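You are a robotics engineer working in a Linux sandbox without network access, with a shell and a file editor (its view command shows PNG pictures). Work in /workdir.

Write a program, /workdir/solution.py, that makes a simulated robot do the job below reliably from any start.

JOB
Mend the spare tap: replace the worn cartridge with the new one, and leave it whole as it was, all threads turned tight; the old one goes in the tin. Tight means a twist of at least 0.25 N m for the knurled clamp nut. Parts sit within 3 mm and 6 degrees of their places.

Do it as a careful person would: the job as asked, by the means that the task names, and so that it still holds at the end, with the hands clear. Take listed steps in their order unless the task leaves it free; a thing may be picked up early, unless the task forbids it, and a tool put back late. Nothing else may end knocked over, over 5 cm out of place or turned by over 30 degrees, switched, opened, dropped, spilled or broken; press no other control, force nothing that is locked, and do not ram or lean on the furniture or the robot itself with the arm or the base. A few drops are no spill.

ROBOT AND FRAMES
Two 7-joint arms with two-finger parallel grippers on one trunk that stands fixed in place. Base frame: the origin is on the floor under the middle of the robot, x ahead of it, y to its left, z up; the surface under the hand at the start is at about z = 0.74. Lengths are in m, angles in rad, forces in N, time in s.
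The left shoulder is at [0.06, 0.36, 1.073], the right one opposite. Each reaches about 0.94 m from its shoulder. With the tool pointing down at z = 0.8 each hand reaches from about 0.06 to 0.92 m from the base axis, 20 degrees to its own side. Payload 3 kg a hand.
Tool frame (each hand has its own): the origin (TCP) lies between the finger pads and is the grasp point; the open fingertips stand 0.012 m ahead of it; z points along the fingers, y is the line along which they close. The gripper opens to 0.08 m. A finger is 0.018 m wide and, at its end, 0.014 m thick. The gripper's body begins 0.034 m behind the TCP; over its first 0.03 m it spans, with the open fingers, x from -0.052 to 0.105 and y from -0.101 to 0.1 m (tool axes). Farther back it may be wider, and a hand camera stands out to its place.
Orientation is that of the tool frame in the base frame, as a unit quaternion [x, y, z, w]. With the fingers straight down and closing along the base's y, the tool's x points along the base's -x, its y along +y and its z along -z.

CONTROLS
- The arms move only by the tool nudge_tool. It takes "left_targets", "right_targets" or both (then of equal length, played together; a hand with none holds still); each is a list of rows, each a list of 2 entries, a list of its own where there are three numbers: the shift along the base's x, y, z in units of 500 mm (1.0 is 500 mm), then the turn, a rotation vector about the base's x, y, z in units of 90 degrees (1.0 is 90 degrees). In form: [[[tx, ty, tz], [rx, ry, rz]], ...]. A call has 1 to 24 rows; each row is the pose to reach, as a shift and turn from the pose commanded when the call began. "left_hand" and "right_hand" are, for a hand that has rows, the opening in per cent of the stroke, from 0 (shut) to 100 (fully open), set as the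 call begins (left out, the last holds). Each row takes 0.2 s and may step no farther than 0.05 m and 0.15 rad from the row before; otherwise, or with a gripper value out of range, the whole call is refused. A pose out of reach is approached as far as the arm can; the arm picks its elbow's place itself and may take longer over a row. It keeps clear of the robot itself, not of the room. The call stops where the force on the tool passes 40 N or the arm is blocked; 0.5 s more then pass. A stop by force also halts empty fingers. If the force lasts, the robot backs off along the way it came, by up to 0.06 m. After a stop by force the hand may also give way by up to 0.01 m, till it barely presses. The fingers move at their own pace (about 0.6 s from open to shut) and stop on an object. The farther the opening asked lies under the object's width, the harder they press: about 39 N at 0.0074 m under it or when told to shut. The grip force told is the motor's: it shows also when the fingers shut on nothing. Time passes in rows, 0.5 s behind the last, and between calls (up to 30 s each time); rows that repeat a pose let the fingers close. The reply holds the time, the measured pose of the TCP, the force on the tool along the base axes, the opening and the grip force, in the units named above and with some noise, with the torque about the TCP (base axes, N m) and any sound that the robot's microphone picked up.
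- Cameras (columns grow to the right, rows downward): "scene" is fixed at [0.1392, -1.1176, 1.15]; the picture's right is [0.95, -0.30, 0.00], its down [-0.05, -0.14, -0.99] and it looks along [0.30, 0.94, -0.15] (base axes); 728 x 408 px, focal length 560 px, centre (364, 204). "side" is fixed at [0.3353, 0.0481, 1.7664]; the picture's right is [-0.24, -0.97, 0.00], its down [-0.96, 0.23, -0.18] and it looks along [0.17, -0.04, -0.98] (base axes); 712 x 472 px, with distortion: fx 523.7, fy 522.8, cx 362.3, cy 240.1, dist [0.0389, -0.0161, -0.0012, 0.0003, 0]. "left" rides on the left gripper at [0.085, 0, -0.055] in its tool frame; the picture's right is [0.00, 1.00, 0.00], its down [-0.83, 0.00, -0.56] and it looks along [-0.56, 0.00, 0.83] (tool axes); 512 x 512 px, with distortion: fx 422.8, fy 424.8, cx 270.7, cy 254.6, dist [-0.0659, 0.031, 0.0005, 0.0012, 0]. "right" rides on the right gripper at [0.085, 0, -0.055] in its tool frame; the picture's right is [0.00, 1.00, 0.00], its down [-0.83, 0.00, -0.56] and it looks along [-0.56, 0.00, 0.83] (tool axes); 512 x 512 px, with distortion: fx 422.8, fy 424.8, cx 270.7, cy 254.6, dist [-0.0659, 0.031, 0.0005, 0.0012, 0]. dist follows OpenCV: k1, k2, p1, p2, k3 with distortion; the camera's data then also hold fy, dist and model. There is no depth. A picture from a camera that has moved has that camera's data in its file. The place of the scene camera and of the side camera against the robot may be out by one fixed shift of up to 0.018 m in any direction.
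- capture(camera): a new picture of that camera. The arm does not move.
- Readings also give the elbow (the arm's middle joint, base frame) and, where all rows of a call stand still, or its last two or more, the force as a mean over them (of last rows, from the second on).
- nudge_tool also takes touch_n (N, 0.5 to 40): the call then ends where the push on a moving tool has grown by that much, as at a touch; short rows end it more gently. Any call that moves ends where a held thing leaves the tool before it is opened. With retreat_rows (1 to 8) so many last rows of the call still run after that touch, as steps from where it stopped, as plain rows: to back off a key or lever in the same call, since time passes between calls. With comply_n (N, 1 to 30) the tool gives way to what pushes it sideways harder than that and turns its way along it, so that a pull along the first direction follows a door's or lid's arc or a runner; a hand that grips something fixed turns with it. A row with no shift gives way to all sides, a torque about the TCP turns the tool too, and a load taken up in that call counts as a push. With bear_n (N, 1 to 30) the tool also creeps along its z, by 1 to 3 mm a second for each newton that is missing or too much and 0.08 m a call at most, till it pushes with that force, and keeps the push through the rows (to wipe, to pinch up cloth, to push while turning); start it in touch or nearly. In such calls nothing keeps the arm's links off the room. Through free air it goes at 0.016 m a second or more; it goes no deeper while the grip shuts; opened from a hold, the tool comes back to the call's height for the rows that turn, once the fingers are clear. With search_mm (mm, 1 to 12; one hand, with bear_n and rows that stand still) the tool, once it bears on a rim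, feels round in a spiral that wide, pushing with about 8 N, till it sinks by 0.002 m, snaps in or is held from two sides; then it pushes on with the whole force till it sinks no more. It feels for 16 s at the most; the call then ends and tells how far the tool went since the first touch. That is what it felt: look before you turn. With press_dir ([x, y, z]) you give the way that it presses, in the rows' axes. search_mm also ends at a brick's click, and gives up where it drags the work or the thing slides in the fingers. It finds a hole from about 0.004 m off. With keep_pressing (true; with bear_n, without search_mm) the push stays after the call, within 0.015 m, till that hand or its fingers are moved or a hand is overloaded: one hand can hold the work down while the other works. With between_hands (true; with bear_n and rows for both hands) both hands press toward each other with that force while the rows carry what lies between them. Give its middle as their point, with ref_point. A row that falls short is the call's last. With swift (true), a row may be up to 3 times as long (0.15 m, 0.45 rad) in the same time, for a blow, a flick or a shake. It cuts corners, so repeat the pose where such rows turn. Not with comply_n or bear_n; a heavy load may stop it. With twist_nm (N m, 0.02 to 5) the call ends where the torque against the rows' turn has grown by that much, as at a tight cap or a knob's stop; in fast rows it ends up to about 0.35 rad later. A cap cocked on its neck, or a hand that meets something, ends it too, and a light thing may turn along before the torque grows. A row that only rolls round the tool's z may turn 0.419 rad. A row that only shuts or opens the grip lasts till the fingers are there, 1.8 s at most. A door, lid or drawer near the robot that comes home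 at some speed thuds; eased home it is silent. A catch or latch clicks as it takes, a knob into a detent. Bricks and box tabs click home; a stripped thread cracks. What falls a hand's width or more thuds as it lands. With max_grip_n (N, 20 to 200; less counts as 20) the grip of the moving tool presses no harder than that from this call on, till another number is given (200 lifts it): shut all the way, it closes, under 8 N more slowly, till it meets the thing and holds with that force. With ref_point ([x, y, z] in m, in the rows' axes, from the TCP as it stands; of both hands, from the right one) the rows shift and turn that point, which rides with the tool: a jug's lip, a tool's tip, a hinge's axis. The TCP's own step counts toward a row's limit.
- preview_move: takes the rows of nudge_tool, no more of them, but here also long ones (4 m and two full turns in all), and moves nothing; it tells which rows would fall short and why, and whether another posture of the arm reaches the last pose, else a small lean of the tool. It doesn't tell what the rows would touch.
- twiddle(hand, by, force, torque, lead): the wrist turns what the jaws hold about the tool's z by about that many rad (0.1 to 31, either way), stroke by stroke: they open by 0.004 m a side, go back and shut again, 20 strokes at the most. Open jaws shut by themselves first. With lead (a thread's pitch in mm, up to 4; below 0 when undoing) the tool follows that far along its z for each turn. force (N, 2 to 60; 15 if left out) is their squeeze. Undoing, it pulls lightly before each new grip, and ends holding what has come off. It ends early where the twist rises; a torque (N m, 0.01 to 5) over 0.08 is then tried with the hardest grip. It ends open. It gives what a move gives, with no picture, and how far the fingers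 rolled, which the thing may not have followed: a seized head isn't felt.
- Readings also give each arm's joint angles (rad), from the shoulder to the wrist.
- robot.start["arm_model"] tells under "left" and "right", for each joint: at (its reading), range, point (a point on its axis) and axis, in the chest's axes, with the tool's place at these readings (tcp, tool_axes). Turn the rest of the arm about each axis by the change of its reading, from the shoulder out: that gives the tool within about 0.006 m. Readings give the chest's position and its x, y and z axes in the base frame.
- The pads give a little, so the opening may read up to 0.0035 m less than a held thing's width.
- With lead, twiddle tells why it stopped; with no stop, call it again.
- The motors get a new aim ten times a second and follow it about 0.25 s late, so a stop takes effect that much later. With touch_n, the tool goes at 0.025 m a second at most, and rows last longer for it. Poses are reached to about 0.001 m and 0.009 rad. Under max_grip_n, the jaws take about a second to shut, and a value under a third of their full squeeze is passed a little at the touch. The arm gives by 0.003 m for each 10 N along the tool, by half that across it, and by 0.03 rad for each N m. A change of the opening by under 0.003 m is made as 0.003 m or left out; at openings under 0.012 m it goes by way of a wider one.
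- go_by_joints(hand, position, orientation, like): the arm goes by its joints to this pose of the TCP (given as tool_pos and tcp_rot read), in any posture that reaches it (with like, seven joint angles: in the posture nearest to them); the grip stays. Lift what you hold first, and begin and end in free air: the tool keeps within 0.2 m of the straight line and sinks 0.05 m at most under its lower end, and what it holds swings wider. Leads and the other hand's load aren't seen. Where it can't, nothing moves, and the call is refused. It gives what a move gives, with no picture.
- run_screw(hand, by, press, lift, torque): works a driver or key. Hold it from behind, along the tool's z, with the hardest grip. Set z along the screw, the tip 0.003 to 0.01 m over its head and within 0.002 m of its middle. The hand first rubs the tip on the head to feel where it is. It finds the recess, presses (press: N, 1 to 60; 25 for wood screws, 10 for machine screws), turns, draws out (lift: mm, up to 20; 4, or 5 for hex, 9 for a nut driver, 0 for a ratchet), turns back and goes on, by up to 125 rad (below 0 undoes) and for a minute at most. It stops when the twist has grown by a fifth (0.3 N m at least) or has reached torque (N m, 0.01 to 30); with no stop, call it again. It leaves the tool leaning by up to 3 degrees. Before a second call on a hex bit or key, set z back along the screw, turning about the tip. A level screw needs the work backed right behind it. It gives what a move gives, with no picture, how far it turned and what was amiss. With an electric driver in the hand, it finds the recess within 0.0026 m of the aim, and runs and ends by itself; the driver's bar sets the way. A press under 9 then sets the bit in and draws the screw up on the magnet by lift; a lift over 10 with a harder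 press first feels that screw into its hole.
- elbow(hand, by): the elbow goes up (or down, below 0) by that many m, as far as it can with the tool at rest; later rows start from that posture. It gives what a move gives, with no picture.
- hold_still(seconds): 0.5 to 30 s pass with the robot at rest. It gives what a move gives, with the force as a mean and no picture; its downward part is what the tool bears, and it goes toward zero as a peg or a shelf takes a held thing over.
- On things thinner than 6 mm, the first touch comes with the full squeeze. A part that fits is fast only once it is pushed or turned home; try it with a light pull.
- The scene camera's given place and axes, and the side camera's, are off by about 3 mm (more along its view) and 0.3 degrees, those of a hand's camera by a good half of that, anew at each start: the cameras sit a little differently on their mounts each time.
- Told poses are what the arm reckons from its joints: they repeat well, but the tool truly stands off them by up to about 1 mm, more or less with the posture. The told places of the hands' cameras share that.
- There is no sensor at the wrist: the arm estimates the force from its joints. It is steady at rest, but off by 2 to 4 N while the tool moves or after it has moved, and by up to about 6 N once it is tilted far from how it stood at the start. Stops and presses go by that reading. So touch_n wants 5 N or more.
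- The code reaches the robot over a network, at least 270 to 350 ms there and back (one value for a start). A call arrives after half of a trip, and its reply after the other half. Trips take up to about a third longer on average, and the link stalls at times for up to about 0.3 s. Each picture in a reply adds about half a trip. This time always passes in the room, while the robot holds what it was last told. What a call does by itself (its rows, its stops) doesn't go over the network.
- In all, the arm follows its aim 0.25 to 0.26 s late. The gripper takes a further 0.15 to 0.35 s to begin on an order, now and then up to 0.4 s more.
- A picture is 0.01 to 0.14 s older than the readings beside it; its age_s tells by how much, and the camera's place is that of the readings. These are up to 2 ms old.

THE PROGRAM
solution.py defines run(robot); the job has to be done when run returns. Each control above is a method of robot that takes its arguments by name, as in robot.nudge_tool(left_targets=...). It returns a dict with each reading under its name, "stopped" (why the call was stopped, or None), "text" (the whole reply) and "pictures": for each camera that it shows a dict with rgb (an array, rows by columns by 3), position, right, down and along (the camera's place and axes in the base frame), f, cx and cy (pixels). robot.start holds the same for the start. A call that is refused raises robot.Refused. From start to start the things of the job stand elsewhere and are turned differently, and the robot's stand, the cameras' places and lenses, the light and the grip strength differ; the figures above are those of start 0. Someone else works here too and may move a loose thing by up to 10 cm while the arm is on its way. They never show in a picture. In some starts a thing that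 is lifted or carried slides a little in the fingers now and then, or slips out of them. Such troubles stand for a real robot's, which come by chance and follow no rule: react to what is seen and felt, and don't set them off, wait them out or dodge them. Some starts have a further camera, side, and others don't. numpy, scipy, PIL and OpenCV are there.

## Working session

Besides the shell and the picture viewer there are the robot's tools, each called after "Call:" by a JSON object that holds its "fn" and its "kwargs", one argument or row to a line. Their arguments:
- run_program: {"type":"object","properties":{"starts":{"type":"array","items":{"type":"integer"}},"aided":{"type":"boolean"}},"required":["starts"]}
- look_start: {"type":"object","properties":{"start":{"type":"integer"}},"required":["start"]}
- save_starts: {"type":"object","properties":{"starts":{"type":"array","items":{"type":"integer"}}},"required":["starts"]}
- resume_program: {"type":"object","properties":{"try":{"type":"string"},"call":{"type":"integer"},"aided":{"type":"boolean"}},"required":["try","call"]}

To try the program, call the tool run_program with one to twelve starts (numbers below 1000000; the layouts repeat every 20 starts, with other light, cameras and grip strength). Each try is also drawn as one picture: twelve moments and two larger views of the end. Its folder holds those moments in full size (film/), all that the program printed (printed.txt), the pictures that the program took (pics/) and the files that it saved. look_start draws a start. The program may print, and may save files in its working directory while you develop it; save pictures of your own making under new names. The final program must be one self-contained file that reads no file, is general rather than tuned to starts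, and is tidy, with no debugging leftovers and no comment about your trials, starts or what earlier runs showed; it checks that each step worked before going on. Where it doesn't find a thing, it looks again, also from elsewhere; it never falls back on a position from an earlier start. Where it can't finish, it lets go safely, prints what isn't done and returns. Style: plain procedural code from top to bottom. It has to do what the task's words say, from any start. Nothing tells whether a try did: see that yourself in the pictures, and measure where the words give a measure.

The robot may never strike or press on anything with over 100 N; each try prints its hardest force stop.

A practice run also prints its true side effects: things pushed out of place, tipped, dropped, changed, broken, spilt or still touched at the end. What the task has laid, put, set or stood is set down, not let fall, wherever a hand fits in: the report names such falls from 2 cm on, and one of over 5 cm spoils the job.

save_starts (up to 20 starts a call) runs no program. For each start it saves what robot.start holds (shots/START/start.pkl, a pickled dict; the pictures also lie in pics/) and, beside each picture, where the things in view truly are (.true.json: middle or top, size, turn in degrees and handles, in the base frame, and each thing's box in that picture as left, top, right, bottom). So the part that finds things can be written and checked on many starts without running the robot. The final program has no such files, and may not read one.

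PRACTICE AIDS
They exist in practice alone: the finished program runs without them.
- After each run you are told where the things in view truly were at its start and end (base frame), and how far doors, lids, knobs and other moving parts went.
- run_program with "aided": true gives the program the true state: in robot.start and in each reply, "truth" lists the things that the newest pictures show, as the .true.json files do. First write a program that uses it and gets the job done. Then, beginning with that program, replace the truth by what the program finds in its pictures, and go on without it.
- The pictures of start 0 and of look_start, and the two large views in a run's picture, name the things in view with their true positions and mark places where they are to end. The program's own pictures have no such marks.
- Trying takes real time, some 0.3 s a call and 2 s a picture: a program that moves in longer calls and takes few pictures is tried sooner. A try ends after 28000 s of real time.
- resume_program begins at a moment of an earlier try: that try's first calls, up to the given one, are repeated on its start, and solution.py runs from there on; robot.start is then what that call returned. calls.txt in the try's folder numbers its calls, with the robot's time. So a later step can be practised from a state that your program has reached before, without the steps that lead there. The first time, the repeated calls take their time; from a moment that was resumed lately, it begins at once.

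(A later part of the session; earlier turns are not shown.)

```bash
cd /workdir; cat > summ.py <<'E'
import json,glob,pickle,numpy as np
for s in range(20):
    d=pickle.load(open(f'shots/{s}/start.pkl','rb'))
    th={}
    for f in glob.glob(f'shots/{s}/pics/*.true.json'):
        for t in json.load(open(f))['things']:
            th.setdefault(t['name'],t)
    print(s, list(d['pictures']), 'L',d['left_tool_pos'],d['left_tcp_rot'],'R',d['right_tool_pos'],d['right_tcp_rot'], 'scene',d['pictures']['scene']['position'], d['chest position'])
    for n in ['new cartridge','dome cover','spare tap lever','tin','leaflet']:
        t=th.get(n)
        print('    ',n,t and (t['centre'],t['size'],t['yaw'],t['foot_top_z']))
    print('    others',[(n,t.get('centre',t.get('top'))) for n,t in th.items() if n not in ['new cartridge','dome cover','spare tap lever','tin','leaflet','scrap tray']])
E
python3 summ.py
```

```text
0 ['scene', 'right', 'left', 'side'] L [0.532, 0.2114, 1.1344] [0.0, 1.0, 0.0, 0.0] R [0.6498, -0.2411, 1.1231] [0.001, 1.0, 0.0, 0.0] scene [ 0.1392 -1.1176  1.15  ] [-0.0001, 0.0, 1.073]
     new cartridge ([0.429, -0.037, 0.776], [0.035, 0.035, 0.072], -151.0, [0.74, 0.812])
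     dome cover ([0.533, -0.05, 0.842], [0.057, 0.057, 0.037], -90.0, [0.823, 0.86])
     spare tap lever ([0.5, -0.05, 0.876], [0.036, 0.102, 0.026], -90.0, [0.863, 0.889])
     tin ([0.642, 0.069, 0.753], [0.09, 0.11, 0.026], -91.0, [0.74, 0.766])
     leaflet ([0.851, -0.04, 0.873], [0.42, 0.193, 0.265], -89.0, [0.74, 1.005])
    others [('swivel spout', [0.48, 0.232, 0.825]), ('filter housing', [0.623, 0.24, 0.798]), ('spout holder', [0.498, 0.232, 0.751]), ('brown pizza box lid flap', [0.685, -0.381, 0.741]), ('centring ring', [0.383, 0.244, 0.746])]
1 ['scene', 'right', 'left', 'side'] L [0.4827, 0.1929, 1.1142] [0.0, 1.0, 0.0, 0.0] R [0.5336, -0.2768, 1.0867] [0.0, 1.0, 0.0, 0.0] scene [ 0.09   -1.0115  1.3358] [0.0001, -0.0, 1.0731]
     new cartridge ([0.664, 0.03, 0.776], [0.035, 0.035, 0.072], 111.0, [0.74, 0.812])
     dome cover ([0.583, -0.05, 0.842], [0.057, 0.057, 0.037], -90.0, [0.823, 0.86])
     spare tap lever ([0.55, -0.05, 0.876], [0.036, 0.102, 0.026], -90.0, [0.863, 0.889])
     tin ([0.514, 0.106, 0.753], [0.09, 0.11, 0.026], -175.0, [0.74, 0.766])
     leaflet None
    others [('swivel spout', [0.531, 0.232, 0.825]), ('filter housing', [0.673, 0.24, 0.798]), ('centring ring', [0.433, 0.244, 0.746]), ('spout holder', [0.548, 0.232, 0.751]), ('brown pizza box lid flap', [0.735, -0.381, 0.741]), ('brown pizza box left lid wing', [0.628, -0.49, 0.741])]
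2 ['scene', 'right', 'left', 'side'] L [0.4519, 0.2966, 1.094] [-0.001, 1.0, 0.0, 0.0] R [0.536, -0.2061, 1.0782] [0.001, 1.0, 0.0, -0.001] scene [0.0033 0.6014 1.2776] [0.0001, -0.0001, 1.0731]
     new cartridge ([0.535, 0.18, 0.776], [0.035, 0.035, 0.072], 178.0, [0.74, 0.812])
     dome cover ([0.483, 0.05, 0.842], [0.057, 0.057, 0.037], -90.0, [0.823, 0.86])
     spare tap lever ([0.45, 0.05, 0.876], [0.036, 0.102, 0.026], -90.0, [0.863, 0.889])
     tin ([0.548, -0.085, 0.753], [0.09, 0.11, 0.026], -90.0, [0.74, 0.766])
     leaflet None
    others [('swivel spout', [0.431, 0.332, 0.825]), ('filter housing', [0.573, 0.34, 0.798]), ('spout holder', [0.448, 0.332, 0.751]), ('brown pizza box lid flap', [0.635, -0.281, 0.741]), ('centring ring', [0.333, 0.344, 0.746]), ('brown pizza box left lid wing', [0.528, -0.39, 0.741]), ('brown pizza box lid', [0.635, -0.393, 0.741])]
3 ['scene', 'right', 'left', 'side'] L [0.6608, 0.2278, 1.1073] [0.0, 1.0, 0.0, 0.0] R [0.5396, -0.2529, 1.0975] [0.0, 1.0, 0.0, 0.0] scene [0.3996 0.7447 1.1364] [-0.0, -0.0001, 1.0732]
     new cartridge ([0.541, 0.123, 0.776], [0.035, 0.035, 0.072], 71.0, [0.74, 0.812])
     dome cover ([0.483, 0.0, 0.842], [0.057, 0.057, 0.037], -90.0, [0.823, 0.86])
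     spare tap lever ([0.45, 0.0, 0.876], [0.036, 0.102, 0.026], -90.0, [0.863, 0.889])
     tin ([0.548, -0.135, 0.753], [0.09, 0.11, 0.026], -90.0, [0.74, 0.766])
     leaflet ([0.792, -0.005, 0.873], [0.42, 0.193, 0.265], -98.0, [0.74, 1.005])
    others [('filter housing', [0.573, 0.29, 0.798]), ('swivel spout', [0.431, 0.282, 0.825]), ('brown pizza box lid flap', [0.635, -0.331, 0.741]), ('brown pizza box left lid wing', [0.528, -0.44, 0.741]), ('brown pizza box lid', [0.635, -0.443, 0.741]), ('brown pizza box right lid wing', [0.742, -0.44, 0.741])]
4 ['scene', 'right', 'left', 'side'] L [0.5305, 0.2539, 1.1258] [-0.001, 1.0, 0.0, 0.0] R [0.5211, -0.2462, 1.1335] [0.0, 1.0, 0.0, -0.001] scene [ 0.1958 -0.7003  1.1843] [0.0002, 0.0002, 1.0729]
     new cartridge ([0.489, -0.05, 0.776], [0.035, 0.035, 0.072], -16.0, [0.74, 0.812])
     dome cover ([0.533, 0.05, 0.842], [0.057, 0.057, 0.037], -90.0, [0.823, 0.86])
     spare tap lever ([0.5, 0.05, 0.876], [0.036, 0.102, 0.026], -90.0, [0.863, 0.889])
     tin ([0.598, -0.085, 0.753], [0.09, 0.11, 0.026], -90.0, [0.74, 0.766])
     leaflet None
    others [('swivel spout', [0.48, 0.332, 0.825]), ('filter housing', [0.623, 0.34, 0.798]), ('spout holder', [0.498, 0.332, 0.751]), ('centring ring', [0.383, 0.344, 0.746]), ('brown pizza box left lid wing', [0.578, -0.39, 0.741]), ('brown pizza box lid flap', [0.685, -0.281, 0.741]), ('brown pizza box lid', [0.685, -0.393, 0.741])]
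5 ['scene', 'right', 'left', 'side'] L [0.5594, 0.2394, 1.1097] [0.0, 1.0, 0.0, 0.0] R [0.6174, -0.1906, 1.1689] [0.0, 1.0, 0.0, 0.0] scene [ 0.1735 -0.7363  1.1924] [0.0001, 0.0, 1.0729]
     new cartridge ([0.347, -0.05, 0.776], [0.035, 0.035, 0.072], 147.0, [0.74, 0.812])
     dome cover ([0.533, 0.0, 0.842], [0.057, 0.057, 0.037], -90.0, [0.823, 0.86])
     spare tap lever ([0.5, 0.0, 0.876], [0.036, 0.102, 0.026], -90.0, [0.863, 0.889])
     tin ([0.534, 0.119, 0.753], [0.09, 0.11, 0.026], -168.0, [0.74, 0.766])
     leaflet ([0.772, -0.006, 0.873], [0.42, 0.193, 0.265], -86.0, [0.74, 1.005])
    others [('swivel spout', [0.48, 0.282, 0.825]), ('filter housing', [0.623, 0.29, 0.798]), ('spout holder', [0.498, 0.282, 0.751]), ('centring ring', [0.383, 0.294, 0.746]), ('filter base', [0.503, 0.51, 0.763])]
6 ['scene', 'right', 'left', 'side'] L [0.4062, 0.0601, 1.1005] [0.0, 1.0, 0.0, -0.001] R [0.5635, -0.3639, 1.0712] [0.001, 1.0, 0.0, -0.001] scene [ 0.1027 -0.7851  1.2207] [-0.0001, -0.0002, 1.073]
     new cartridge ([0.631, -0.012, 0.776], [0.035, 0.035, 0.072], -133.0, [0.74, 0.812])
     dome cover ([0.533, -0.1, 0.842], [0.057, 0.057, 0.037], -90.0, [0.823, 0.86])
     spare tap lever ([0.5, -0.1, 0.876], [0.036, 0.102, 0.026], -90.0, [0.863, 0.889])
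     tin ([0.598, -0.235, 0.753], [0.09, 0.11, 0.026], -90.0, [0.74, 0.766])
     leaflet None
    others [('swivel spout', [0.48, 0.182, 0.825]), ('brown pizza box lid flap', [0.685, -0.431, 0.741]), ('brown pizza box left lid wing', [0.579, -0.54, 0.741]), ('centring ring', [0.383, 0.194, 0.746]), ('spout holder', [0.498, 0.182, 0.751]), ('filter housing', [0.623, 0.19, 0.798]), ('brown pizza box lid', [0.685, -0.543, 0.741]), ('brown pizza box right lid wing', [0.792, -0.54, 0.741])]
7 ['scene', 'right', 'left', 'side'] L [0.6259, 0.2924, 1.1602] [0.0, 1.0, 0.0, 0.0] R [0.664, -0.1947, 1.0913] [-0.001, 1.0, 0.0, 0.0] scene [ 0.5675 -0.7132  1.1079] [-0.0001, 0.0, 1.0729]
     new cartridge ([0.608, 0.23, 0.776], [0.035, 0.035, 0.072], -172.0, [0.74, 0.812])
     dome cover ([0.533, 0.05, 0.842], [0.057, 0.057, 0.037], -90.0, [0.823, 0.86])
     spare tap lever ([0.5, 0.05, 0.876], [0.036, 0.102, 0.026], -90.0, [0.863, 0.889])
     tin ([0.598, -0.085, 0.753], [0.09, 0.11, 0.026], -90.0, [0.74, 0.766])
     leaflet ([0.837, 0.06, 0.873], [0.42, 0.193, 0.265], -77.0, [0.74, 1.005])
    others [('filter housing', [0.623, 0.34, 0.798]), ('brown pizza box lid flap', [0.685, -0.281, 0.741]), ('swivel spout', [0.48, 0.332, 0.825]), ('brown pizza box lid', [0.685, -0.393, 0.741]), ('brown pizza box left lid wing', [0.578, -0.39, 0.741]), ('brown pizza box right lid wing', [0.792, -0.39, 0.741]), ('spout holder', [0.498, 0.332, 0.751])]
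8 ['scene', 'right', 'left', 'side'] L [0.437, 0.3623, 1.0837] [0.0, 1.0, 0.0, 0.0] R [0.5327, -0.1511, 1.0754] [-0.001, 1.0, 0.0, 0.0] scene [ 0.391  -0.6775  1.0748] [-0.0002, 0.0001, 1.0729]
     new cartridge ([0.564, 0.115, 0.776], [0.035, 0.035, 0.072], -42.0, [0.74, 0.812])
     dome cover ([0.483, 0.05, 0.842], [0.057, 0.057, 0.037], -90.0, [0.823, 0.86])
     spare tap lever ([0.45, 0.05, 0.876], [0.036, 0.102, 0.026], -90.0, [0.863, 0.889])
     tin ([0.429, 0.219, 0.753], [0.09, 0.11, 0.026], -115.0, [0.74, 0.766])
     leaflet None
    others [('swivel spout', [0.43, 0.332, 0.825]), ('filter housing', [0.573, 0.34, 0.798]), ('spout holder', [0.448, 0.332, 0.751]), ('centring ring', [0.333, 0.344, 0.746]), ('brown pizza box lid flap', [0.635, -0.281, 0.741]), ('filter base', [0.453, 0.56, 0.763]), ('brown pizza box left lid wing', [0.528, -0.39, 0.741])]
9 ['scene', 'right', 'left', 'side'] L [0.5098, 0.3521, 1.1501] [0.0, 1.0, 0.0, 0.0] R [0.5178, -0.1838, 1.0714] [0.0, 1.0, 0.0, 0.0] scene [0.3318 0.7934 1.2287] [-0.0003, -0.0, 1.0732]
     new cartridge ([0.508, 0.205, 0.776], [0.035, 0.035, 0.072], 115.0, [0.74, 0.812])
     dome cover ([0.483, 0.05, 0.842], [0.057, 0.057, 0.037], -90.0, [0.823, 0.86])
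     spare tap lever ([0.45, 0.05, 0.876], [0.036, 0.102, 0.026], -90.0, [0.863, 0.889])
     tin ([0.548, -0.085, 0.753], [0.09, 0.11, 0.026], -90.0, [0.74, 0.766])
     leaflet ([0.776, 0.058, 0.873], [0.42, 0.193, 0.265], -97.0, [0.74, 1.005])
    others [('swivel spout', [0.431, 0.332, 0.825]), ('filter housing', [0.573, 0.34, 0.798]), ('brown pizza box lid flap', [0.635, -0.281, 0.741]), ('brown pizza box left lid wing', [0.528, -0.39, 0.741]), ('brown pizza box lid', [0.635, -0.393, 0.741]), ('spout holder', [0.448, 0.332, 0.751]), ('centring ring', [0.333, 0.344, 0.746])]
10 ['scene', 'right', 'left', 'side'] L [0.5018, 0.2411, 1.1208] [0.002, 1.0, 0.001, 0.0] R [0.5786, -0.261, 1.1423] [0.0, 1.0, 0.0, 0.0] scene [ 0.2843 -0.7268  1.1701] [-0.0001, 0.0, 1.0732]
     new cartridge ([0.495, 0.173, 0.776], [0.035, 0.035, 0.072], 71.0, [0.74, 0.812])
     dome cover ([0.483, 0.0, 0.842], [0.057, 0.057, 0.037], -90.0, [0.823, 0.86])
     spare tap lever ([0.45, 0.0, 0.876], [0.036, 0.102, 0.026], -90.0, [0.863, 0.889])
     tin ([0.548, -0.135, 0.753], [0.09, 0.11, 0.026], -90.0, [0.74, 0.766])
     leaflet None
    others [('swivel spout', [0.43, 0.282, 0.825]), ('filter housing', [0.573, 0.29, 0.798]), ('spout holder', [0.448, 0.282, 0.751]), ('brown pizza box lid flap', [0.635, -0.331, 0.741]), ('centring ring', [0.333, 0.294, 0.746]), ('brown pizza box left lid wing', [0.529, -0.44, 0.741]), ('brown pizza box lid', [0.635, -0.443, 0.741])]
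11 ['scene', 'right', 'left', 'side'] L [0.5214, 0.2962, 1.0851] [0.0, 1.0, 0.0, 0.0] R [0.588, -0.1373, 1.0671] [0.0, 1.0, 0.0, 0.0] scene [0.3642 0.843  1.2723] [0.0, 0.0001, 1.073]
     new cartridge ([0.423, 0.196, 0.776], [0.035, 0.035, 0.072], 10.0, [0.74, 0.812])
     dome cover ([0.483, 0.1, 0.842], [0.057, 0.057, 0.037], -90.0, [0.823, 0.86])
     spare tap lever ([0.45, 0.1, 0.876], [0.036, 0.102, 0.026], -90.0, [0.863, 0.889])
     tin ([0.548, -0.035, 0.753], [0.09, 0.11, 0.026], -90.0, [0.74, 0.766])
     leaflet ([0.789, 0.134, 0.873], [0.42, 0.193, 0.265], -102.0, [0.74, 1.005])
    others [('swivel spout', [0.43, 0.382, 0.825]), ('filter housing', [0.573, 0.39, 0.798]), ('brown pizza box lid flap', [0.635, -0.231, 0.741]), ('spout holder', [0.448, 0.382, 0.751]), ('brown pizza box left lid wing', [0.528, -0.34, 0.741]), ('brown pizza box lid', [0.635, -0.343, 0.741]), ('centring ring', [0.333, 0.394, 0.746]), ('brown pizza box right lid wing', [0.742, -0.34, 0.741])]
12 ['scene', 'right', 'left', 'side'] L [0.5934, 0.1789, 1.1326] [0.0, 1.0, 0.0, 0.0] R [0.5487, -0.2611, 1.078] [0.0, 1.0, 0.0, 0.0] scene [ 0.2424 -0.7411  1.1639] [0.0001, -0.0002, 1.0733]
     new cartridge ([0.554, 0.099, 0.776], [0.035, 0.035, 0.072], -168.0, [0.74, 0.812])
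     dome cover ([0.583, 0.0, 0.842], [0.057, 0.057, 0.037], -90.0, [0.823, 0.86])
     spare tap lever ([0.55, 0.0, 0.876], [0.036, 0.102, 0.026], -90.0, [0.863, 0.889])
     tin ([0.648, -0.135, 0.753], [0.09, 0.11, 0.026], -90.0, [0.74, 0.766])
     leaflet ([0.867, 0.059, 0.873], [0.42, 0.193, 0.265], -85.0, [0.74, 1.005])
    others [('swivel spout', [0.53, 0.282, 0.825]), ('filter housing', [0.673, 0.29, 0.798]), ('brown pizza box left lid wing', [0.629, -0.44, 0.741]), ('brown pizza box lid flap', [0.735, -0.331, 0.741]), ('spout holder', [0.548, 0.282, 0.751]), ('brown pizza box lid', [0.735, -0.443, 0.741]), ('centring ring', [0.433, 0.294, 0.746])]
13 ['scene', 'right', 'left', 'side'] L [0.4959, 0.2691, 1.1196] [-0.002, 1.0, 0.0, 0.001] R [0.5703, -0.175, 1.1474] [-0.001, 1.0, 0.0, 0.001] scene [0.382  0.7996 1.1858] [-0.0, -0.0001, 1.073]
     new cartridge ([0.589, 0.13, 0.776], [0.035, 0.035, 0.072], -166.0, [0.74, 0.812])
     dome cover ([0.483, 0.1, 0.842], [0.057, 0.057, 0.037], -90.0, [0.823, 0.86])
     spare tap lever ([0.45, 0.1, 0.876], [0.036, 0.102, 0.026], -90.0, [0.863, 0.889])
     tin ([0.548, -0.035, 0.753], [0.09, 0.11, 0.026], -90.0, [0.74, 0.766])
     leaflet ([0.759, 0.095, 0.873], [0.42, 0.193, 0.265], -96.0, [0.74, 1.005])
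    others [('swivel spout', [0.43, 0.382, 0.825]), ('filter housing', [0.573, 0.39, 0.798]), ('spout holder', [0.448, 0.382, 0.751]), ('brown pizza box lid flap', [0.635, -0.231, 0.741]), ('centring ring', [0.333, 0.394, 0.746]), ('brown pizza box left lid wing', [0.528, -0.34, 0.741]), ('brown pizza box lid', [0.635, -0.343, 0.741])]
14 ['scene', 'right', 'left', 'side'] L [0.501, 0.13, 1.1298] [0.0, 1.0, 0.0, 0.0] R [0.5088, -0.2647, 1.1239] [0.0, 1.0, 0.0, 0.0] scene [ 0.2888 -0.8306  1.0889] [0.0001, -0.0002, 1.073]
     new cartridge ([0.705, -0.059, 0.776], [0.035, 0.035, 0.072], -121.0, [0.74, 0.812])
     dome cover ([0.583, -0.1, 0.842], [0.057, 0.057, 0.037], -90.0, [0.823, 0.86])
     spare tap lever ([0.55, -0.1, 0.876], [0.036, 0.102, 0.026], -90.0, [0.863, 0.889])
     tin ([0.479, -0.124, 0.753], [0.09, 0.11, 0.026], -89.0, [0.74, 0.766])
     leaflet None
    others [('swivel spout', [0.531, 0.182, 0.825]), ('filter housing', [0.673, 0.19, 0.798]), ('spout holder', [0.548, 0.182, 0.751]), ('centring ring', [0.433, 0.194, 0.746])]
15 ['scene', 'right', 'left', 'side'] L [0.545, 0.1496, 1.0755] [-0.001, 1.0, 0.0, 0.0] R [0.4677, -0.3569, 1.1729] [-0.001, 1.0, 0.0, 0.0] scene [ 0.1823 -0.8161  1.1095] [-0.0002, 0.0001, 1.0729]
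     new cartridge ([0.53, -0.001, 0.776], [0.035, 0.035, 0.072], -33.0, [0.74, 0.812])
     dome cover ([0.583, -0.1, 0.842], [0.057, 0.057, 0.037], -90.0, [0.823, 0.86])
     spare tap lever ([0.55, -0.1, 0.876], [0.036, 0.102, 0.026], -90.0, [0.863, 0.889])
     tin None
     leaflet ([0.827, -0.031, 0.873], [0.42, 0.193, 0.265], -91.0, [0.74, 1.005])
    others [('swivel spout', [0.53, 0.182, 0.825]), ('filter housing', [0.673, 0.19, 0.798]), ('spout holder', [0.548, 0.182, 0.751]), ('centring ring', [0.433, 0.194, 0.746]), ('filter base', [0.553, 0.41, 0.763])]
16 ['scene', 'right', 'left', 'side'] L [0.5065, 0.3087, 1.1074] [-0.001, 1.0, 0.0, 0.0] R [0.582, -0.1548, 1.1021] [0.0, 1.0, 0.0, 0.0] scene [ 0.0919 -0.8983  1.3998] [-0.0, -0.0002, 1.0731]
     new cartridge ([0.53, 0.227, 0.776], [0.035, 0.035, 0.072], -164.0, [0.74, 0.812])
     dome cover ([0.483, 0.05, 0.842], [0.057, 0.057, 0.037], -90.0, [0.823, 0.86])
     spare tap lever ([0.45, 0.05, 0.876], [0.036, 0.102, 0.026], -90.0, [0.863, 0.889])
     tin ([0.548, -0.085, 0.753], [0.09, 0.11, 0.026], -90.0, [0.74, 0.766])
     leaflet ([0.747, 0.106, 0.873], [0.42, 0.193, 0.265], -87.0, [0.74, 1.005])
    others [('swivel spout', [0.43, 0.332, 0.825]), ('filter housing', [0.573, 0.34, 0.798]), ('spout holder', [0.448, 0.332, 0.751]), ('brown pizza box lid flap', [0.635, -0.281, 0.741]), ('centring ring', [0.333, 0.344, 0.746]), ('brown pizza box left lid wing', [0.528, -0.39, 0.741]), ('brown pizza box lid', [0.635, -0.393, 0.741])]
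17 ['scene', 'right', 'left', 'side'] L [0.5428, 0.2693, 1.0911] [0.0, 1.0, 0.0, 0.0] R [0.5385, -0.204, 1.1408] [0.001, 1.0, 0.0, 0.0] scene [0.1823 0.7366 1.1062] [0.0, 0.0, 1.0732]
     new cartridge ([0.536, 0.112, 0.776], [0.035, 0.035, 0.072], -82.0, [0.74, 0.812])
     dome cover ([0.483, 0.0, 0.842], [0.057, 0.057, 0.037], -90.0, [0.823, 0.86])
     spare tap lever ([0.45, 0.0, 0.876], [0.036, 0.102, 0.026], -90.0, [0.863, 0.889])
     tin ([0.548, -0.135, 0.753], [0.09, 0.11, 0.026], -90.0, [0.74, 0.766])
     leaflet ([0.767, 0.51, 0.873], [0.42, 0.193, 0.265], -90.0, [0.74, 1.005])
    others [('swivel spout', [0.431, 0.282, 0.825]), ('filter housing', [0.573, 0.29, 0.798]), ('spout holder', [0.448, 0.282, 0.751]), ('filter base', [0.453, 0.51, 0.763]), ('brown pizza box lid flap', [0.635, -0.331, 0.741])]
18 ['scene', 'right', 'left', 'side'] L [0.5005, 0.4378, 1.1537] [0.0, 1.0, 0.0, 0.0] R [0.569, -0.0443, 1.1628] [0.0, 1.0, 0.0, 0.0] scene [ 0.2602 -0.5404  1.2283] [-0.0, 0.0001, 1.0729]
     new cartridge ([0.641, 0.289, 0.776], [0.035, 0.035, 0.072], 159.0, [0.74, 0.812])
     dome cover ([0.583, 0.1, 0.842], [0.057, 0.057, 0.037], -90.0, [0.823, 0.86])
     spare tap lever ([0.55, 0.1, 0.876], [0.036, 0.102, 0.026], -90.0, [0.863, 0.889])
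     tin None
     leaflet None
    others [('swivel spout', [0.531, 0.382, 0.825]), ('filter housing', [0.673, 0.48, 0.798]), ('centring ring', [0.433, 0.472, 0.746]), ('spout holder', [0.548, 0.382, 0.751]), ('filter base', [0.553, 0.61, 0.763])]
19 ['scene', 'right', 'left', 'side'] L [0.5692, 0.2385, 1.0934] [-0.001, 1.0, 0.0, -0.001] R [0.5922, -0.2111, 1.0759] [0.0, 1.0, 0.0, -0.001] scene [0.35   0.7661 1.1152] [-0.0, 0.0001, 1.0731]
     new cartridge ([0.55, 0.168, 0.776], [0.035, 0.035, 0.072], 146.0, [0.74, 0.812])
     dome cover ([0.483, 0.0, 0.842], [0.057, 0.057, 0.037], -90.0, [0.823, 0.86])
     spare tap lever ([0.45, 0.0, 0.876], [0.036, 0.102, 0.026], -90.0, [0.863, 0.889])
     tin ([0.548, -0.135, 0.753], [0.09, 0.11, 0.026], -90.0, [0.74, 0.766])
     leaflet ([0.778, 0.009, 0.873], [0.42, 0.193, 0.265], -104.0, [0.74, 1.005])
    others [('filter housing', [0.573, 0.29, 0.798]), ('swivel spout', [0.43, 0.282, 0.825]), ('brown pizza box lid flap', [0.635, -0.331, 0.741]), ('spout holder', [0.448, 0.282, 0.751]), ('brown pizza box lid', [0.635, -0.443, 0.741]), ('brown pizza box left lid wing', [0.529, -0.44, 0.741]), ('centring ring', [0.333, 0.294, 0.746])]
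```

```bash
cd /workdir; cat > mont.py <<'E'
import sys,cv2,numpy as np
def mont(files,cols,scale,out):
    ims=[cv2.imread(f) for f in files]
    h=max(i.shape[0] for i in ims); w=max(i.shape[1] for i in ims)
    H=int(h*scale);W=int(w*scale)
    rows=(len(ims)+cols-1)//cols
    M=np.zeros((rows*H,cols*W,3),np.uint8)
    for k,(i,f) in enumerate(zip(ims,files)):
        j=cv2.resize(i,None,fx=scale,fy=scale,interpolation=cv2.INTER_AREA if scale<1 else cv2.INTER_CUBIC)[:H,:W]
        cv2.putText(j,'/'.join(f.split('/')[-3:]).replace('/pics','')[:-4],(4,14),cv2.FONT_HERSHEY_SIMPLEX,0.45,(0,255,255),1)
        M[k//cols*H:k//cols*H+j.shape[0],k%cols*W:k%cols*W+j.shape[1]]=j
    cv2.imwrite(out,M)
if __name__=='__main__':
    mont(sys.argv[4:],int(sys.argv[1]),float(sys.argv[2]),sys.argv[3])
E
python3 mont.py 3 0.8 /tmp/m1.png $(for s in 0 1 2 3 4 5 6 7 8 9 10 11; do echo shots/$s/pics/000_scene.png; done)
```

```text
(no output)
```

View /tmp/m1.png

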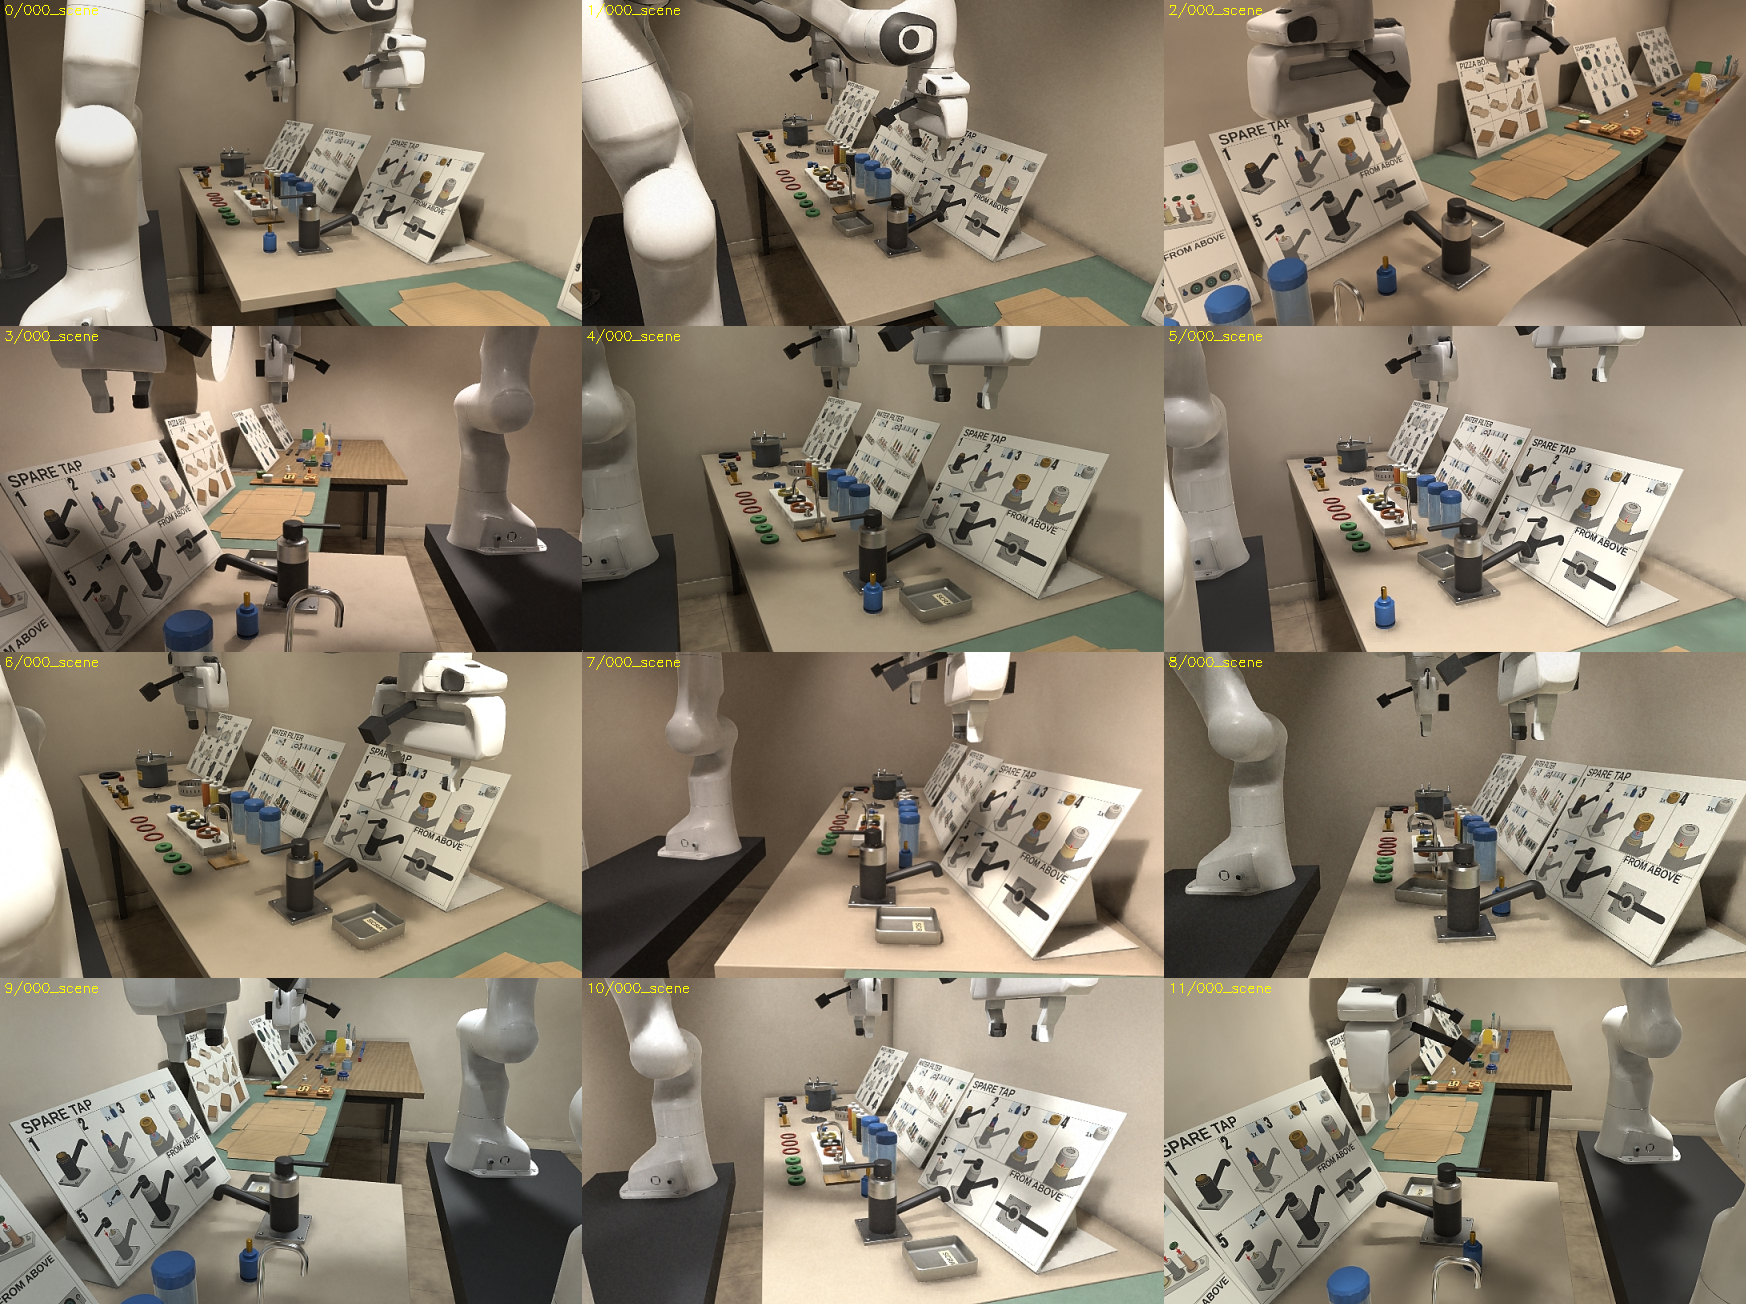

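```bash
cd /workdir; mkdir -p dev; cat > dev/base0.py <<'E'
import numpy as np, cv2, json, pickle
from scipy.spatial.transform import Rotation as Rot

DOWN = Rot.from_quat([0, 1, 0, 0])
S = {}

def pose(hand):
    r = S['r']
    return np.array(r[hand + '_tool_pos']), Rot.from_quat(r[hand + '_tcp_rot'])

def yawed(deg, pitch=0):
    return Rot.from_euler('z', deg, degrees=True) * Rot.from_euler('y', -pitch, degrees=True) * DOWN

def show(tag, hand):
    r = S['r']; p, q = pose(hand)
    e = (q * DOWN.inv()).as_euler('xyz', degrees=True)
    print(tag, 't=%.1f' % r['time_s'], np.round(p, 4), np.round(e, 1), 'F', r[hand + '_force'], 'T', r[hand + '_ft_torque'], 'w', r[hand + '_grip_width'], 'g', r[hand + '_grasp_force'], 'j7', r[hand + '_joint angles'][6], 'stop:', r['stopped'])
    extra = [l for l in r['text'].split('\n') if not l.startswith(('left_', 'right_', 'time_s', 'chest'))]
    if extra: print('     ', ' | '.join(extra))

def move(robot, hand, p=None, q=None, grip=None, step=0.04, astep=0.13, hold=0, tag='move', **kw):
    p0, q0 = pose(hand)
    p = p0 if p is None else np.array(p, float)
    q = q0 if q is None else q
    d = p - p0; rv = (q * q0.inv()).as_rotvec()
    n = max(1, int(np.ceil(max(np.linalg.norm(d) / step, np.linalg.norm(rv) / astep))))
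    done = 0
    while done < n:
        k = min(24 - hold, n - done)
        rows = [[list(d * (i + 1) / n / 0.5), list(rv * (i + 1) / n / (np.pi / 2))] for i in range(k)]
        done += k
        if done == n: rows += [rows[-1]] * hold
        a = {hand + '_targets': rows}
        if grip is not None: a[hand + '_hand'] = grip
        S['r'] = robot.nudge_tool(**a, **kw)
        if S['r']['stopped']: break
    show(tag, hand)
    return S['r']

def snap(robot, cam, name):
    r = robot.capture(camera=cam)
    p = r['pictures'][cam]
    pickle.dump(p, open(name + '.pkl', 'wb'))
    cv2.imwrite(name + '.png', p['rgb'][:, :, ::-1])
    if 'truth' in r:
        for t in r['truth']:
            if any(w in t['name'] for w in ('cartridge', 'dome', 'lever', 'nut', 'tap')): print('   truth', {k: v for k, v in t.items() if k != 'box'})
    return p

def view(robot, hand, target, dist, yaw, pitch):
    q = yawed(yaw, pitch)
    along = q.apply([-0.56, 0, 0.828])
    cam = np.array(target) - dist * along
    move(robot, hand, cam - q.apply([0.085, 0, -0.055]), q, tag='view')
E
cat dev/base0.py > solution.py; cat >> solution.py <<'E'

def run(robot):
    S['r'] = robot.start
    print(robot.start['truth'])
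    h = 'right'
    move(robot, h, [0.6, -0.15, 1.12])
    print(S['r'].keys(), S['r']['pictures'].keys())
    view(robot, h, [0.85, -0.14, 0.90], 0.26, 0, 15); snap(robot, h, 'leaf1')
    view(robot, h, [0.85, 0.04, 0.90], 0.26, 0, 15); snap(robot, h, 'leaf2')
    move(robot, h, [0.55, -0.1, 1.05], yawed(0))
    view(robot, h, [0.533, -0.05, 0.86], 0.20, 0, 0); snap(robot, h, 'tap1')
    view(robot, h, [0.533, -0.05, 0.86], 0.20, 90, 0); snap(robot, h, 'tap2')
    view(robot, h, [0.533, -0.05, 0.84], 0.22, 90, 35); snap(robot, h, 'tap3')
    view(robot, h, [0.429, -0.037, 0.79], 0.22, 90, 35); snap(robot, h, 'cart1')
    move(robot, h, pose(h)[0] + [0, 0, 0.1])
    view(robot, h, [0.429, -0.037, 0.80], 0.20, 90, 0); snap(robot, h, 'cart2')
E
```

```text
(no output)
```

Call:
{"fn": "run_program", "kwargs": {
  "starts": [0],
  "aided": true
}}

```text
start 0: the program ran to its end; ended at 22 s after 17 calls; force stops 0; side effects: none; picture: runs/002_start0/film.png
truly, at the start (base frame, m): new cartridge middle [0.429, -0.037, 0.776], turned -151.0 degrees; dome cover middle [0.533, -0.05, 0.842], turned -90.0 degrees; spare tap lever middle [0.5, -0.05, 0.876], turned -90.0 degrees; scrap tray top [0.642, 0.069, 0.744], turned -91.0 degrees; swivel spout middle [0.48, 0.232, 0.825], turned -90.0 degrees; filter housing middle [0.623, 0.24, 0.798], turned -90.0 degrees; filter housing middle [0.623, 0.33, 0.798], turned -90.0 degrees; spout holder middle [0.498, 0.232, 0.751], turned -90.0 degrees; filter housing middle [0.623, 0.42, 0.798], turned -90.0 degrees; brown pizza box lid flap middle [0.685, -0.381, 0.741], turned to 0.0 degrees (shut 90.0, open 0.0); leaflet middle [0.851, -0.04, 0.873], turned -89.0 degrees; centring ring middle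 [0.383, 0.244, 0.746], turned -90.0 degrees; tin middle [0.642, 0.069, 0.753], turned -91.0 degrees; centring ring middle [0.383, 0.322, 0.746], turned -90.0 degrees
truly, at the end (base frame, m): new cartridge middle [0.429, -0.037, 0.776], turned -151.0 degrees; dome cover middle [0.533, -0.05, 0.842], turned -90.0 degrees; spare tap lever middle [0.5, -0.05, 0.876], turned -90.0 degrees; scrap tray top [0.642, 0.069, 0.744], turned -91.0 degrees; tin middle [0.642, 0.069, 0.753], turned -91.0 degrees; swivel spout middle [0.48, 0.232, 0.825], turned -90.0 degrees; filter housing middle [0.623, 0.24, 0.798], turned -90.0 degrees; spout holder middle [0.498, 0.232, 0.751], turned -90.0 degrees; centring ring middle [0.383, 0.244, 0.746], turned -90.0 degrees; filter housing middle [0.623, 0.33, 0.798], turned -90.0 degrees; filter housing middle [0.623, 0.42, 0.798], turned -90.0 degrees; centring ring middle [0.383, 0.322, 0.746], turned -90.0 degrees; leaflet middle [0.851, -0.04, 0.873], turned -89.0 degrees; brown pizza box lid flap middle [0.685, -0.381, 0.741], turned to 0.0 degrees (shut 90.0, open 0.0)
truly, parts that move: brown pizza box lid flap turns from 90 (shut) to 0 (open) degrees: 0 at the start, 0 to 0 on the way, 0 at the end; brown pizza box left lid wing turns from 90 (shut) to 0 (open) degrees: 0 at the start, 0 to 0 on the way, 0 at the end; brown pizza box lid turns from 90 (shut) to 0 (open) degrees: 0 at the start, 0 to 0 on the way, 0 at the end
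low a turn about the tool's z of: [4.014, -1.571]
   truth {'name': 'new cartridge', 'centre': [0.429, -0.037, 0.776], 'size': [0.035, 0.035, 0.072], 'yaw': -151.0, 'tilt': 0, 'foot_top_z': [0.74, 0.812]}
   truth {'name': 'knurled clamp nut', 'centre': [0.533, -0.05, 0.839], 'size': [0.049, 0.049, 0.025], 'yaw': -90.0, 'tilt': 0, 'foot_top_z': [0.827, 0.852]}
   truth {'name': 'dome cover', 'centre': [0.533, -0.05, 0.842], 'size': [0.057, 0.057, 0.037], 'yaw': -90.0, 'tilt': 0, 'foot_top_z': [0.823, 0.86]}
   truth {'name': 'spare tap lever', 'centre': [0.5, -0.05, 0.876], 'size': [0.036, 0.102, 0.026], 'yaw': -90.0, 'tilt': 0, 'foot_top_z': [0.863, 0.889]}
   truth {'name': 'worn cartridge', 'centre': [0.533, -0.05, 0.841], 'size': [0.035, 0.035, 0.072], 'yaw': -90.0, 'tilt': 0, 'foot_top_z': [0.805, 0.877]}
view t=17.8 [ 0.4287 -0.1418  0.8723] [  0.  -34.7  90. ] F [2.8, 0.7, -0.8] T [0.21, 0.42, 0.14] w 0.08 g 0.1 j7 -2.3 stop: None
      right joints allow a turn about the tool's z of: [4.363, -1.222]
   truth {'name': 'new cartridge', 'centre': [0.429, -0.037, 0.776], 'size': [0.035, 0.035, 0.072], 'yaw': -151.0, 'tilt': 0, 'foot_top_z': [0.74, 0.812]}
   truth {'name': 'dome cover', 'centre': [0.533, -0.05, 0.842], 'size': [0.057, 0.057, 0.037], 'yaw': -90.0, 'tilt': 0, 'foot_top_z': [0.823, 0.86]}
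   truth {'name': 'spare tap lever', 'centre': [0.5, -0.05, 0.876], 'size': [0.036, 0.102, 0.026], 'yaw': -90.0, 'tilt': 0, 'foot_top_z': [0.863, 0.889]}
   truth {'name': 'worn cartridge', 'centre': [0.533, -0.05, 0.841], 'size': [0.035, 0.035, 0.072], 'yaw': -90.0, 'tilt': 0, 'foot_top_z': [0.805, 0.877]}
move t=19.6 [ 0.4285 -0.142   0.972 ] [  0.1 -34.6  90. ] F [3.2, 1.4, -0.5] T [0.17, 0.19, -0.06] w 0.08 g 0.0 j7 -1.984 stop: None
      right joints allow a turn about the tool's z of: [4.014, -1.571]
view t=21.4 [ 0.4295 -0.0638  0.911 ] [ 0.2 -0.2 89.8] F [1.6, -1.4, 0.2] T [0.07, 0.17, -0.01] w 0.08 g 0.2 j7 -0.85 stop: None
      right joints allow a turn about the tool's z of: [2.793, -2.793]
   truth {'name': 'new cartridge', 'centre': [0.429, -0.037, 0.776], 'size': [0.035, 0.035, 0.072], 'yaw': -151.0, 'tilt': 0, 'foot_top_z': [0.74, 0.812]}
   truth {'name': 'dome cover', 'centre': [0.533, -0.05, 0.842], 'size': [0.057, 0.057, 0.037], 'yaw': -90.0, 'tilt': 0, 'foot_top_z': [0.823, 0.86]}
   truth {'name': 'spare tap lever', 'centre': [0.5, -0.05, 0.876], 'size': [0.036, 0.102, 0.026], 'yaw': -90.0, 'tilt': 0, 'foot_top_z': [0.863, 0.889]}
```

```bash
cd /workdir; ls runs/002_start0 runs/002_start0/pics; cat runs/002_start0/calls.txt | cut -c1-150; grep -v truth runs/002_start0/printed.txt | cut -c1-400; d=runs/002_start0; python3 mont.py 2 1.6 /tmp/m1.png $d/leaf1.png $d/leaf2.png; python3 -c "
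import cv2
a=cv2.imread('/tmp/m1.png'); cv2.imwrite('/tmp/m1.png',a[::-1,::-1])"; python3 mont.py 3 1.2 /tmp/m2.png $d/tap1.png $d/tap2.png $d/tap3.png $d/cart1.png $d/cart2.png
```

```text
runs/002_start0:
calls.txt
cart1.pkl
cart1.png
cart2.pkl
cart2.png
film
film.png
leaf1.pkl
leaf1.png
leaf2.pkl
leaf2.png
pics
printed.txt
solution.py
tap1.pkl
tap1.png
tap2.pkl
tap2.png
tap3.pkl
tap3.png

runs/002_start0/pics:
000_left.json
000_left.png
000_right.json
000_right.png
000_scene.json
000_scene.png
000_side.json
000_side.png
003_right.json
003_right.png
006_right.json
006_right.png
009_right.json
009_right.png
012_right.json
012_right.png
014_right.json
014_right.png
016_right.json
016_right.png
020_right.json
020_right.png
1 1.3 s nudge_tool
2 3.2 s nudge_tool
3 3.6 s capture
4 5.5 s nudge_tool
5 5.8 s capture
6 8.2 s nudge_tool
7 9.6 s nudge_tool
8 9.9 s capture
9 13.5 s nudge_tool
10 13.8 s capture
11 15.7 s nudge_tool
12 16.0 s capture
13 17.8 s nudge_tool
14 18.1 s capture
15 19.6 s nudge_tool
16 21.4 s nudge_tool
17 21.7 s capture
[{'name': 'new cartridge', 'centre': [0.429, -0.037, 0.776], 'size': [0.035, 0.035, 0.072], 'yaw': -151.0, 'tilt': 0, 'foot_top_z': [0.74, 0.812]}, {'name': 'dome cover', 'centre': [0.533, -0.05, 0.842], 'size': [0.057, 0.057, 0.037], 'yaw': -90.0, 'tilt': 0, 'foot_top_z': [0.823, 0.86]}, {'name': 'spare tap lever', 'centre': [0.5, -0.05, 0.876], 'size': [0.036, 0.102, 0.026], 'yaw': -90.0, 'tilt'
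move t=1.3 [ 0.5998 -0.1501  1.1199] [-0.1 -0.1 -0.2] F [0.1, -1.2, 0.7] T [0.15, -0.06, 0.01] w 0.08 g 0.1 j7 0.384 stop: None
      right joints allow a turn about the tool's z of: [1.571, -4.014]
view t=3.2 [ 0.7497 -0.1401  1.0387] [  0.1 -14.9  -0. ] F [0.1, 0.1, -1.5] T [-0.16, -0.09, 0.08] w 0.08 g 0.0 j7 0.424 stop: None
      right joints allow a turn about the tool's z of: [1.745, -4.363]
view t=5.5 [0.7505 0.04   1.0397] [ -0.1 -15.1  -0.1] F [-0.1, -0.7, -0.9] T [0.05, -0.1, 0.16] w 0.08 g 0.0 j7 0.654 stop: None
      right joints allow a turn about the tool's z of: [1.571, -4.538]
move t=8.2 [ 0.549  -0.1003  1.0497] [ 0.3 -0.1  0.2] F [2.5, 0.4, -0.3] T [0.03, 0.19, 0.12] w 0.08 g 0.0 j7 0.487 stop: None
      right joints allow a turn about the tool's z of: [1.571, -4.014]
view t=9.6 [ 0.5066 -0.0494  0.9707] [-0.1  0.2  0.1] F [-0.5, -1.4, -0.3] T [0.15, -0.16, 0.01] w 0.08 g 0.2 j7 0.632 stop: None
      right joints allow a turn about the tool's z of: [1.396, -4.363]
view t=13.5 [ 0.5333 -0.0776  0.9709] [-0.  -0.2 90.1] F [-0.5, 1.2, -1.5] T [-0.06, 0.17, 0.12] w 0.08 g 0.1 j7 -0.997 stop: None
      right joints allow a turn about the tool's z of: [2.967, -2.618]
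view t=15.7 [ 0.5329 -0.1535  0.9222] [ -0.2 -35.   89.7] F [1.8, 0.8, -2.2] T [0.26, 0.4, 0.05] w 0.08 g 0.1 j7 -2.056 stop: None
      right joints allow a turn about the tool's z of: [4.014, -1.571]
view t=17.8 [ 0.4287 -0.1418  0.8723] [  0.  -34.7  90. ] F [2.8, 0.7, -0.8] T [0.21, 0.42, 0.14] w 0.08 g 0.1 j7 -2.3 stop: None
      right joints allow a turn about the tool's z of: [4.363, -1.222]
move t=19.6 [ 0.4285 -0.142   0.972 ] [  0.1 -34.6  90. ] F [3.2, 1.4, -0.5] T [0.17, 0.19, -0.06] w 0.08 g 0.0 j7 -1.984 stop: None
      right joints allow a turn about the tool's z of: [4.014, -1.571]
view t=21.4 [ 0.4295 -0.0638  0.911 ] [ 0.2 -0.2 89.8] F [1.6, -1.4, 0.2] T [0.07, 0.17, -0.01] w 0.08 g 0.2 j7 -0.85 stop: None
      right joints allow a turn about the tool's z of: [2.793, -2.793]
```

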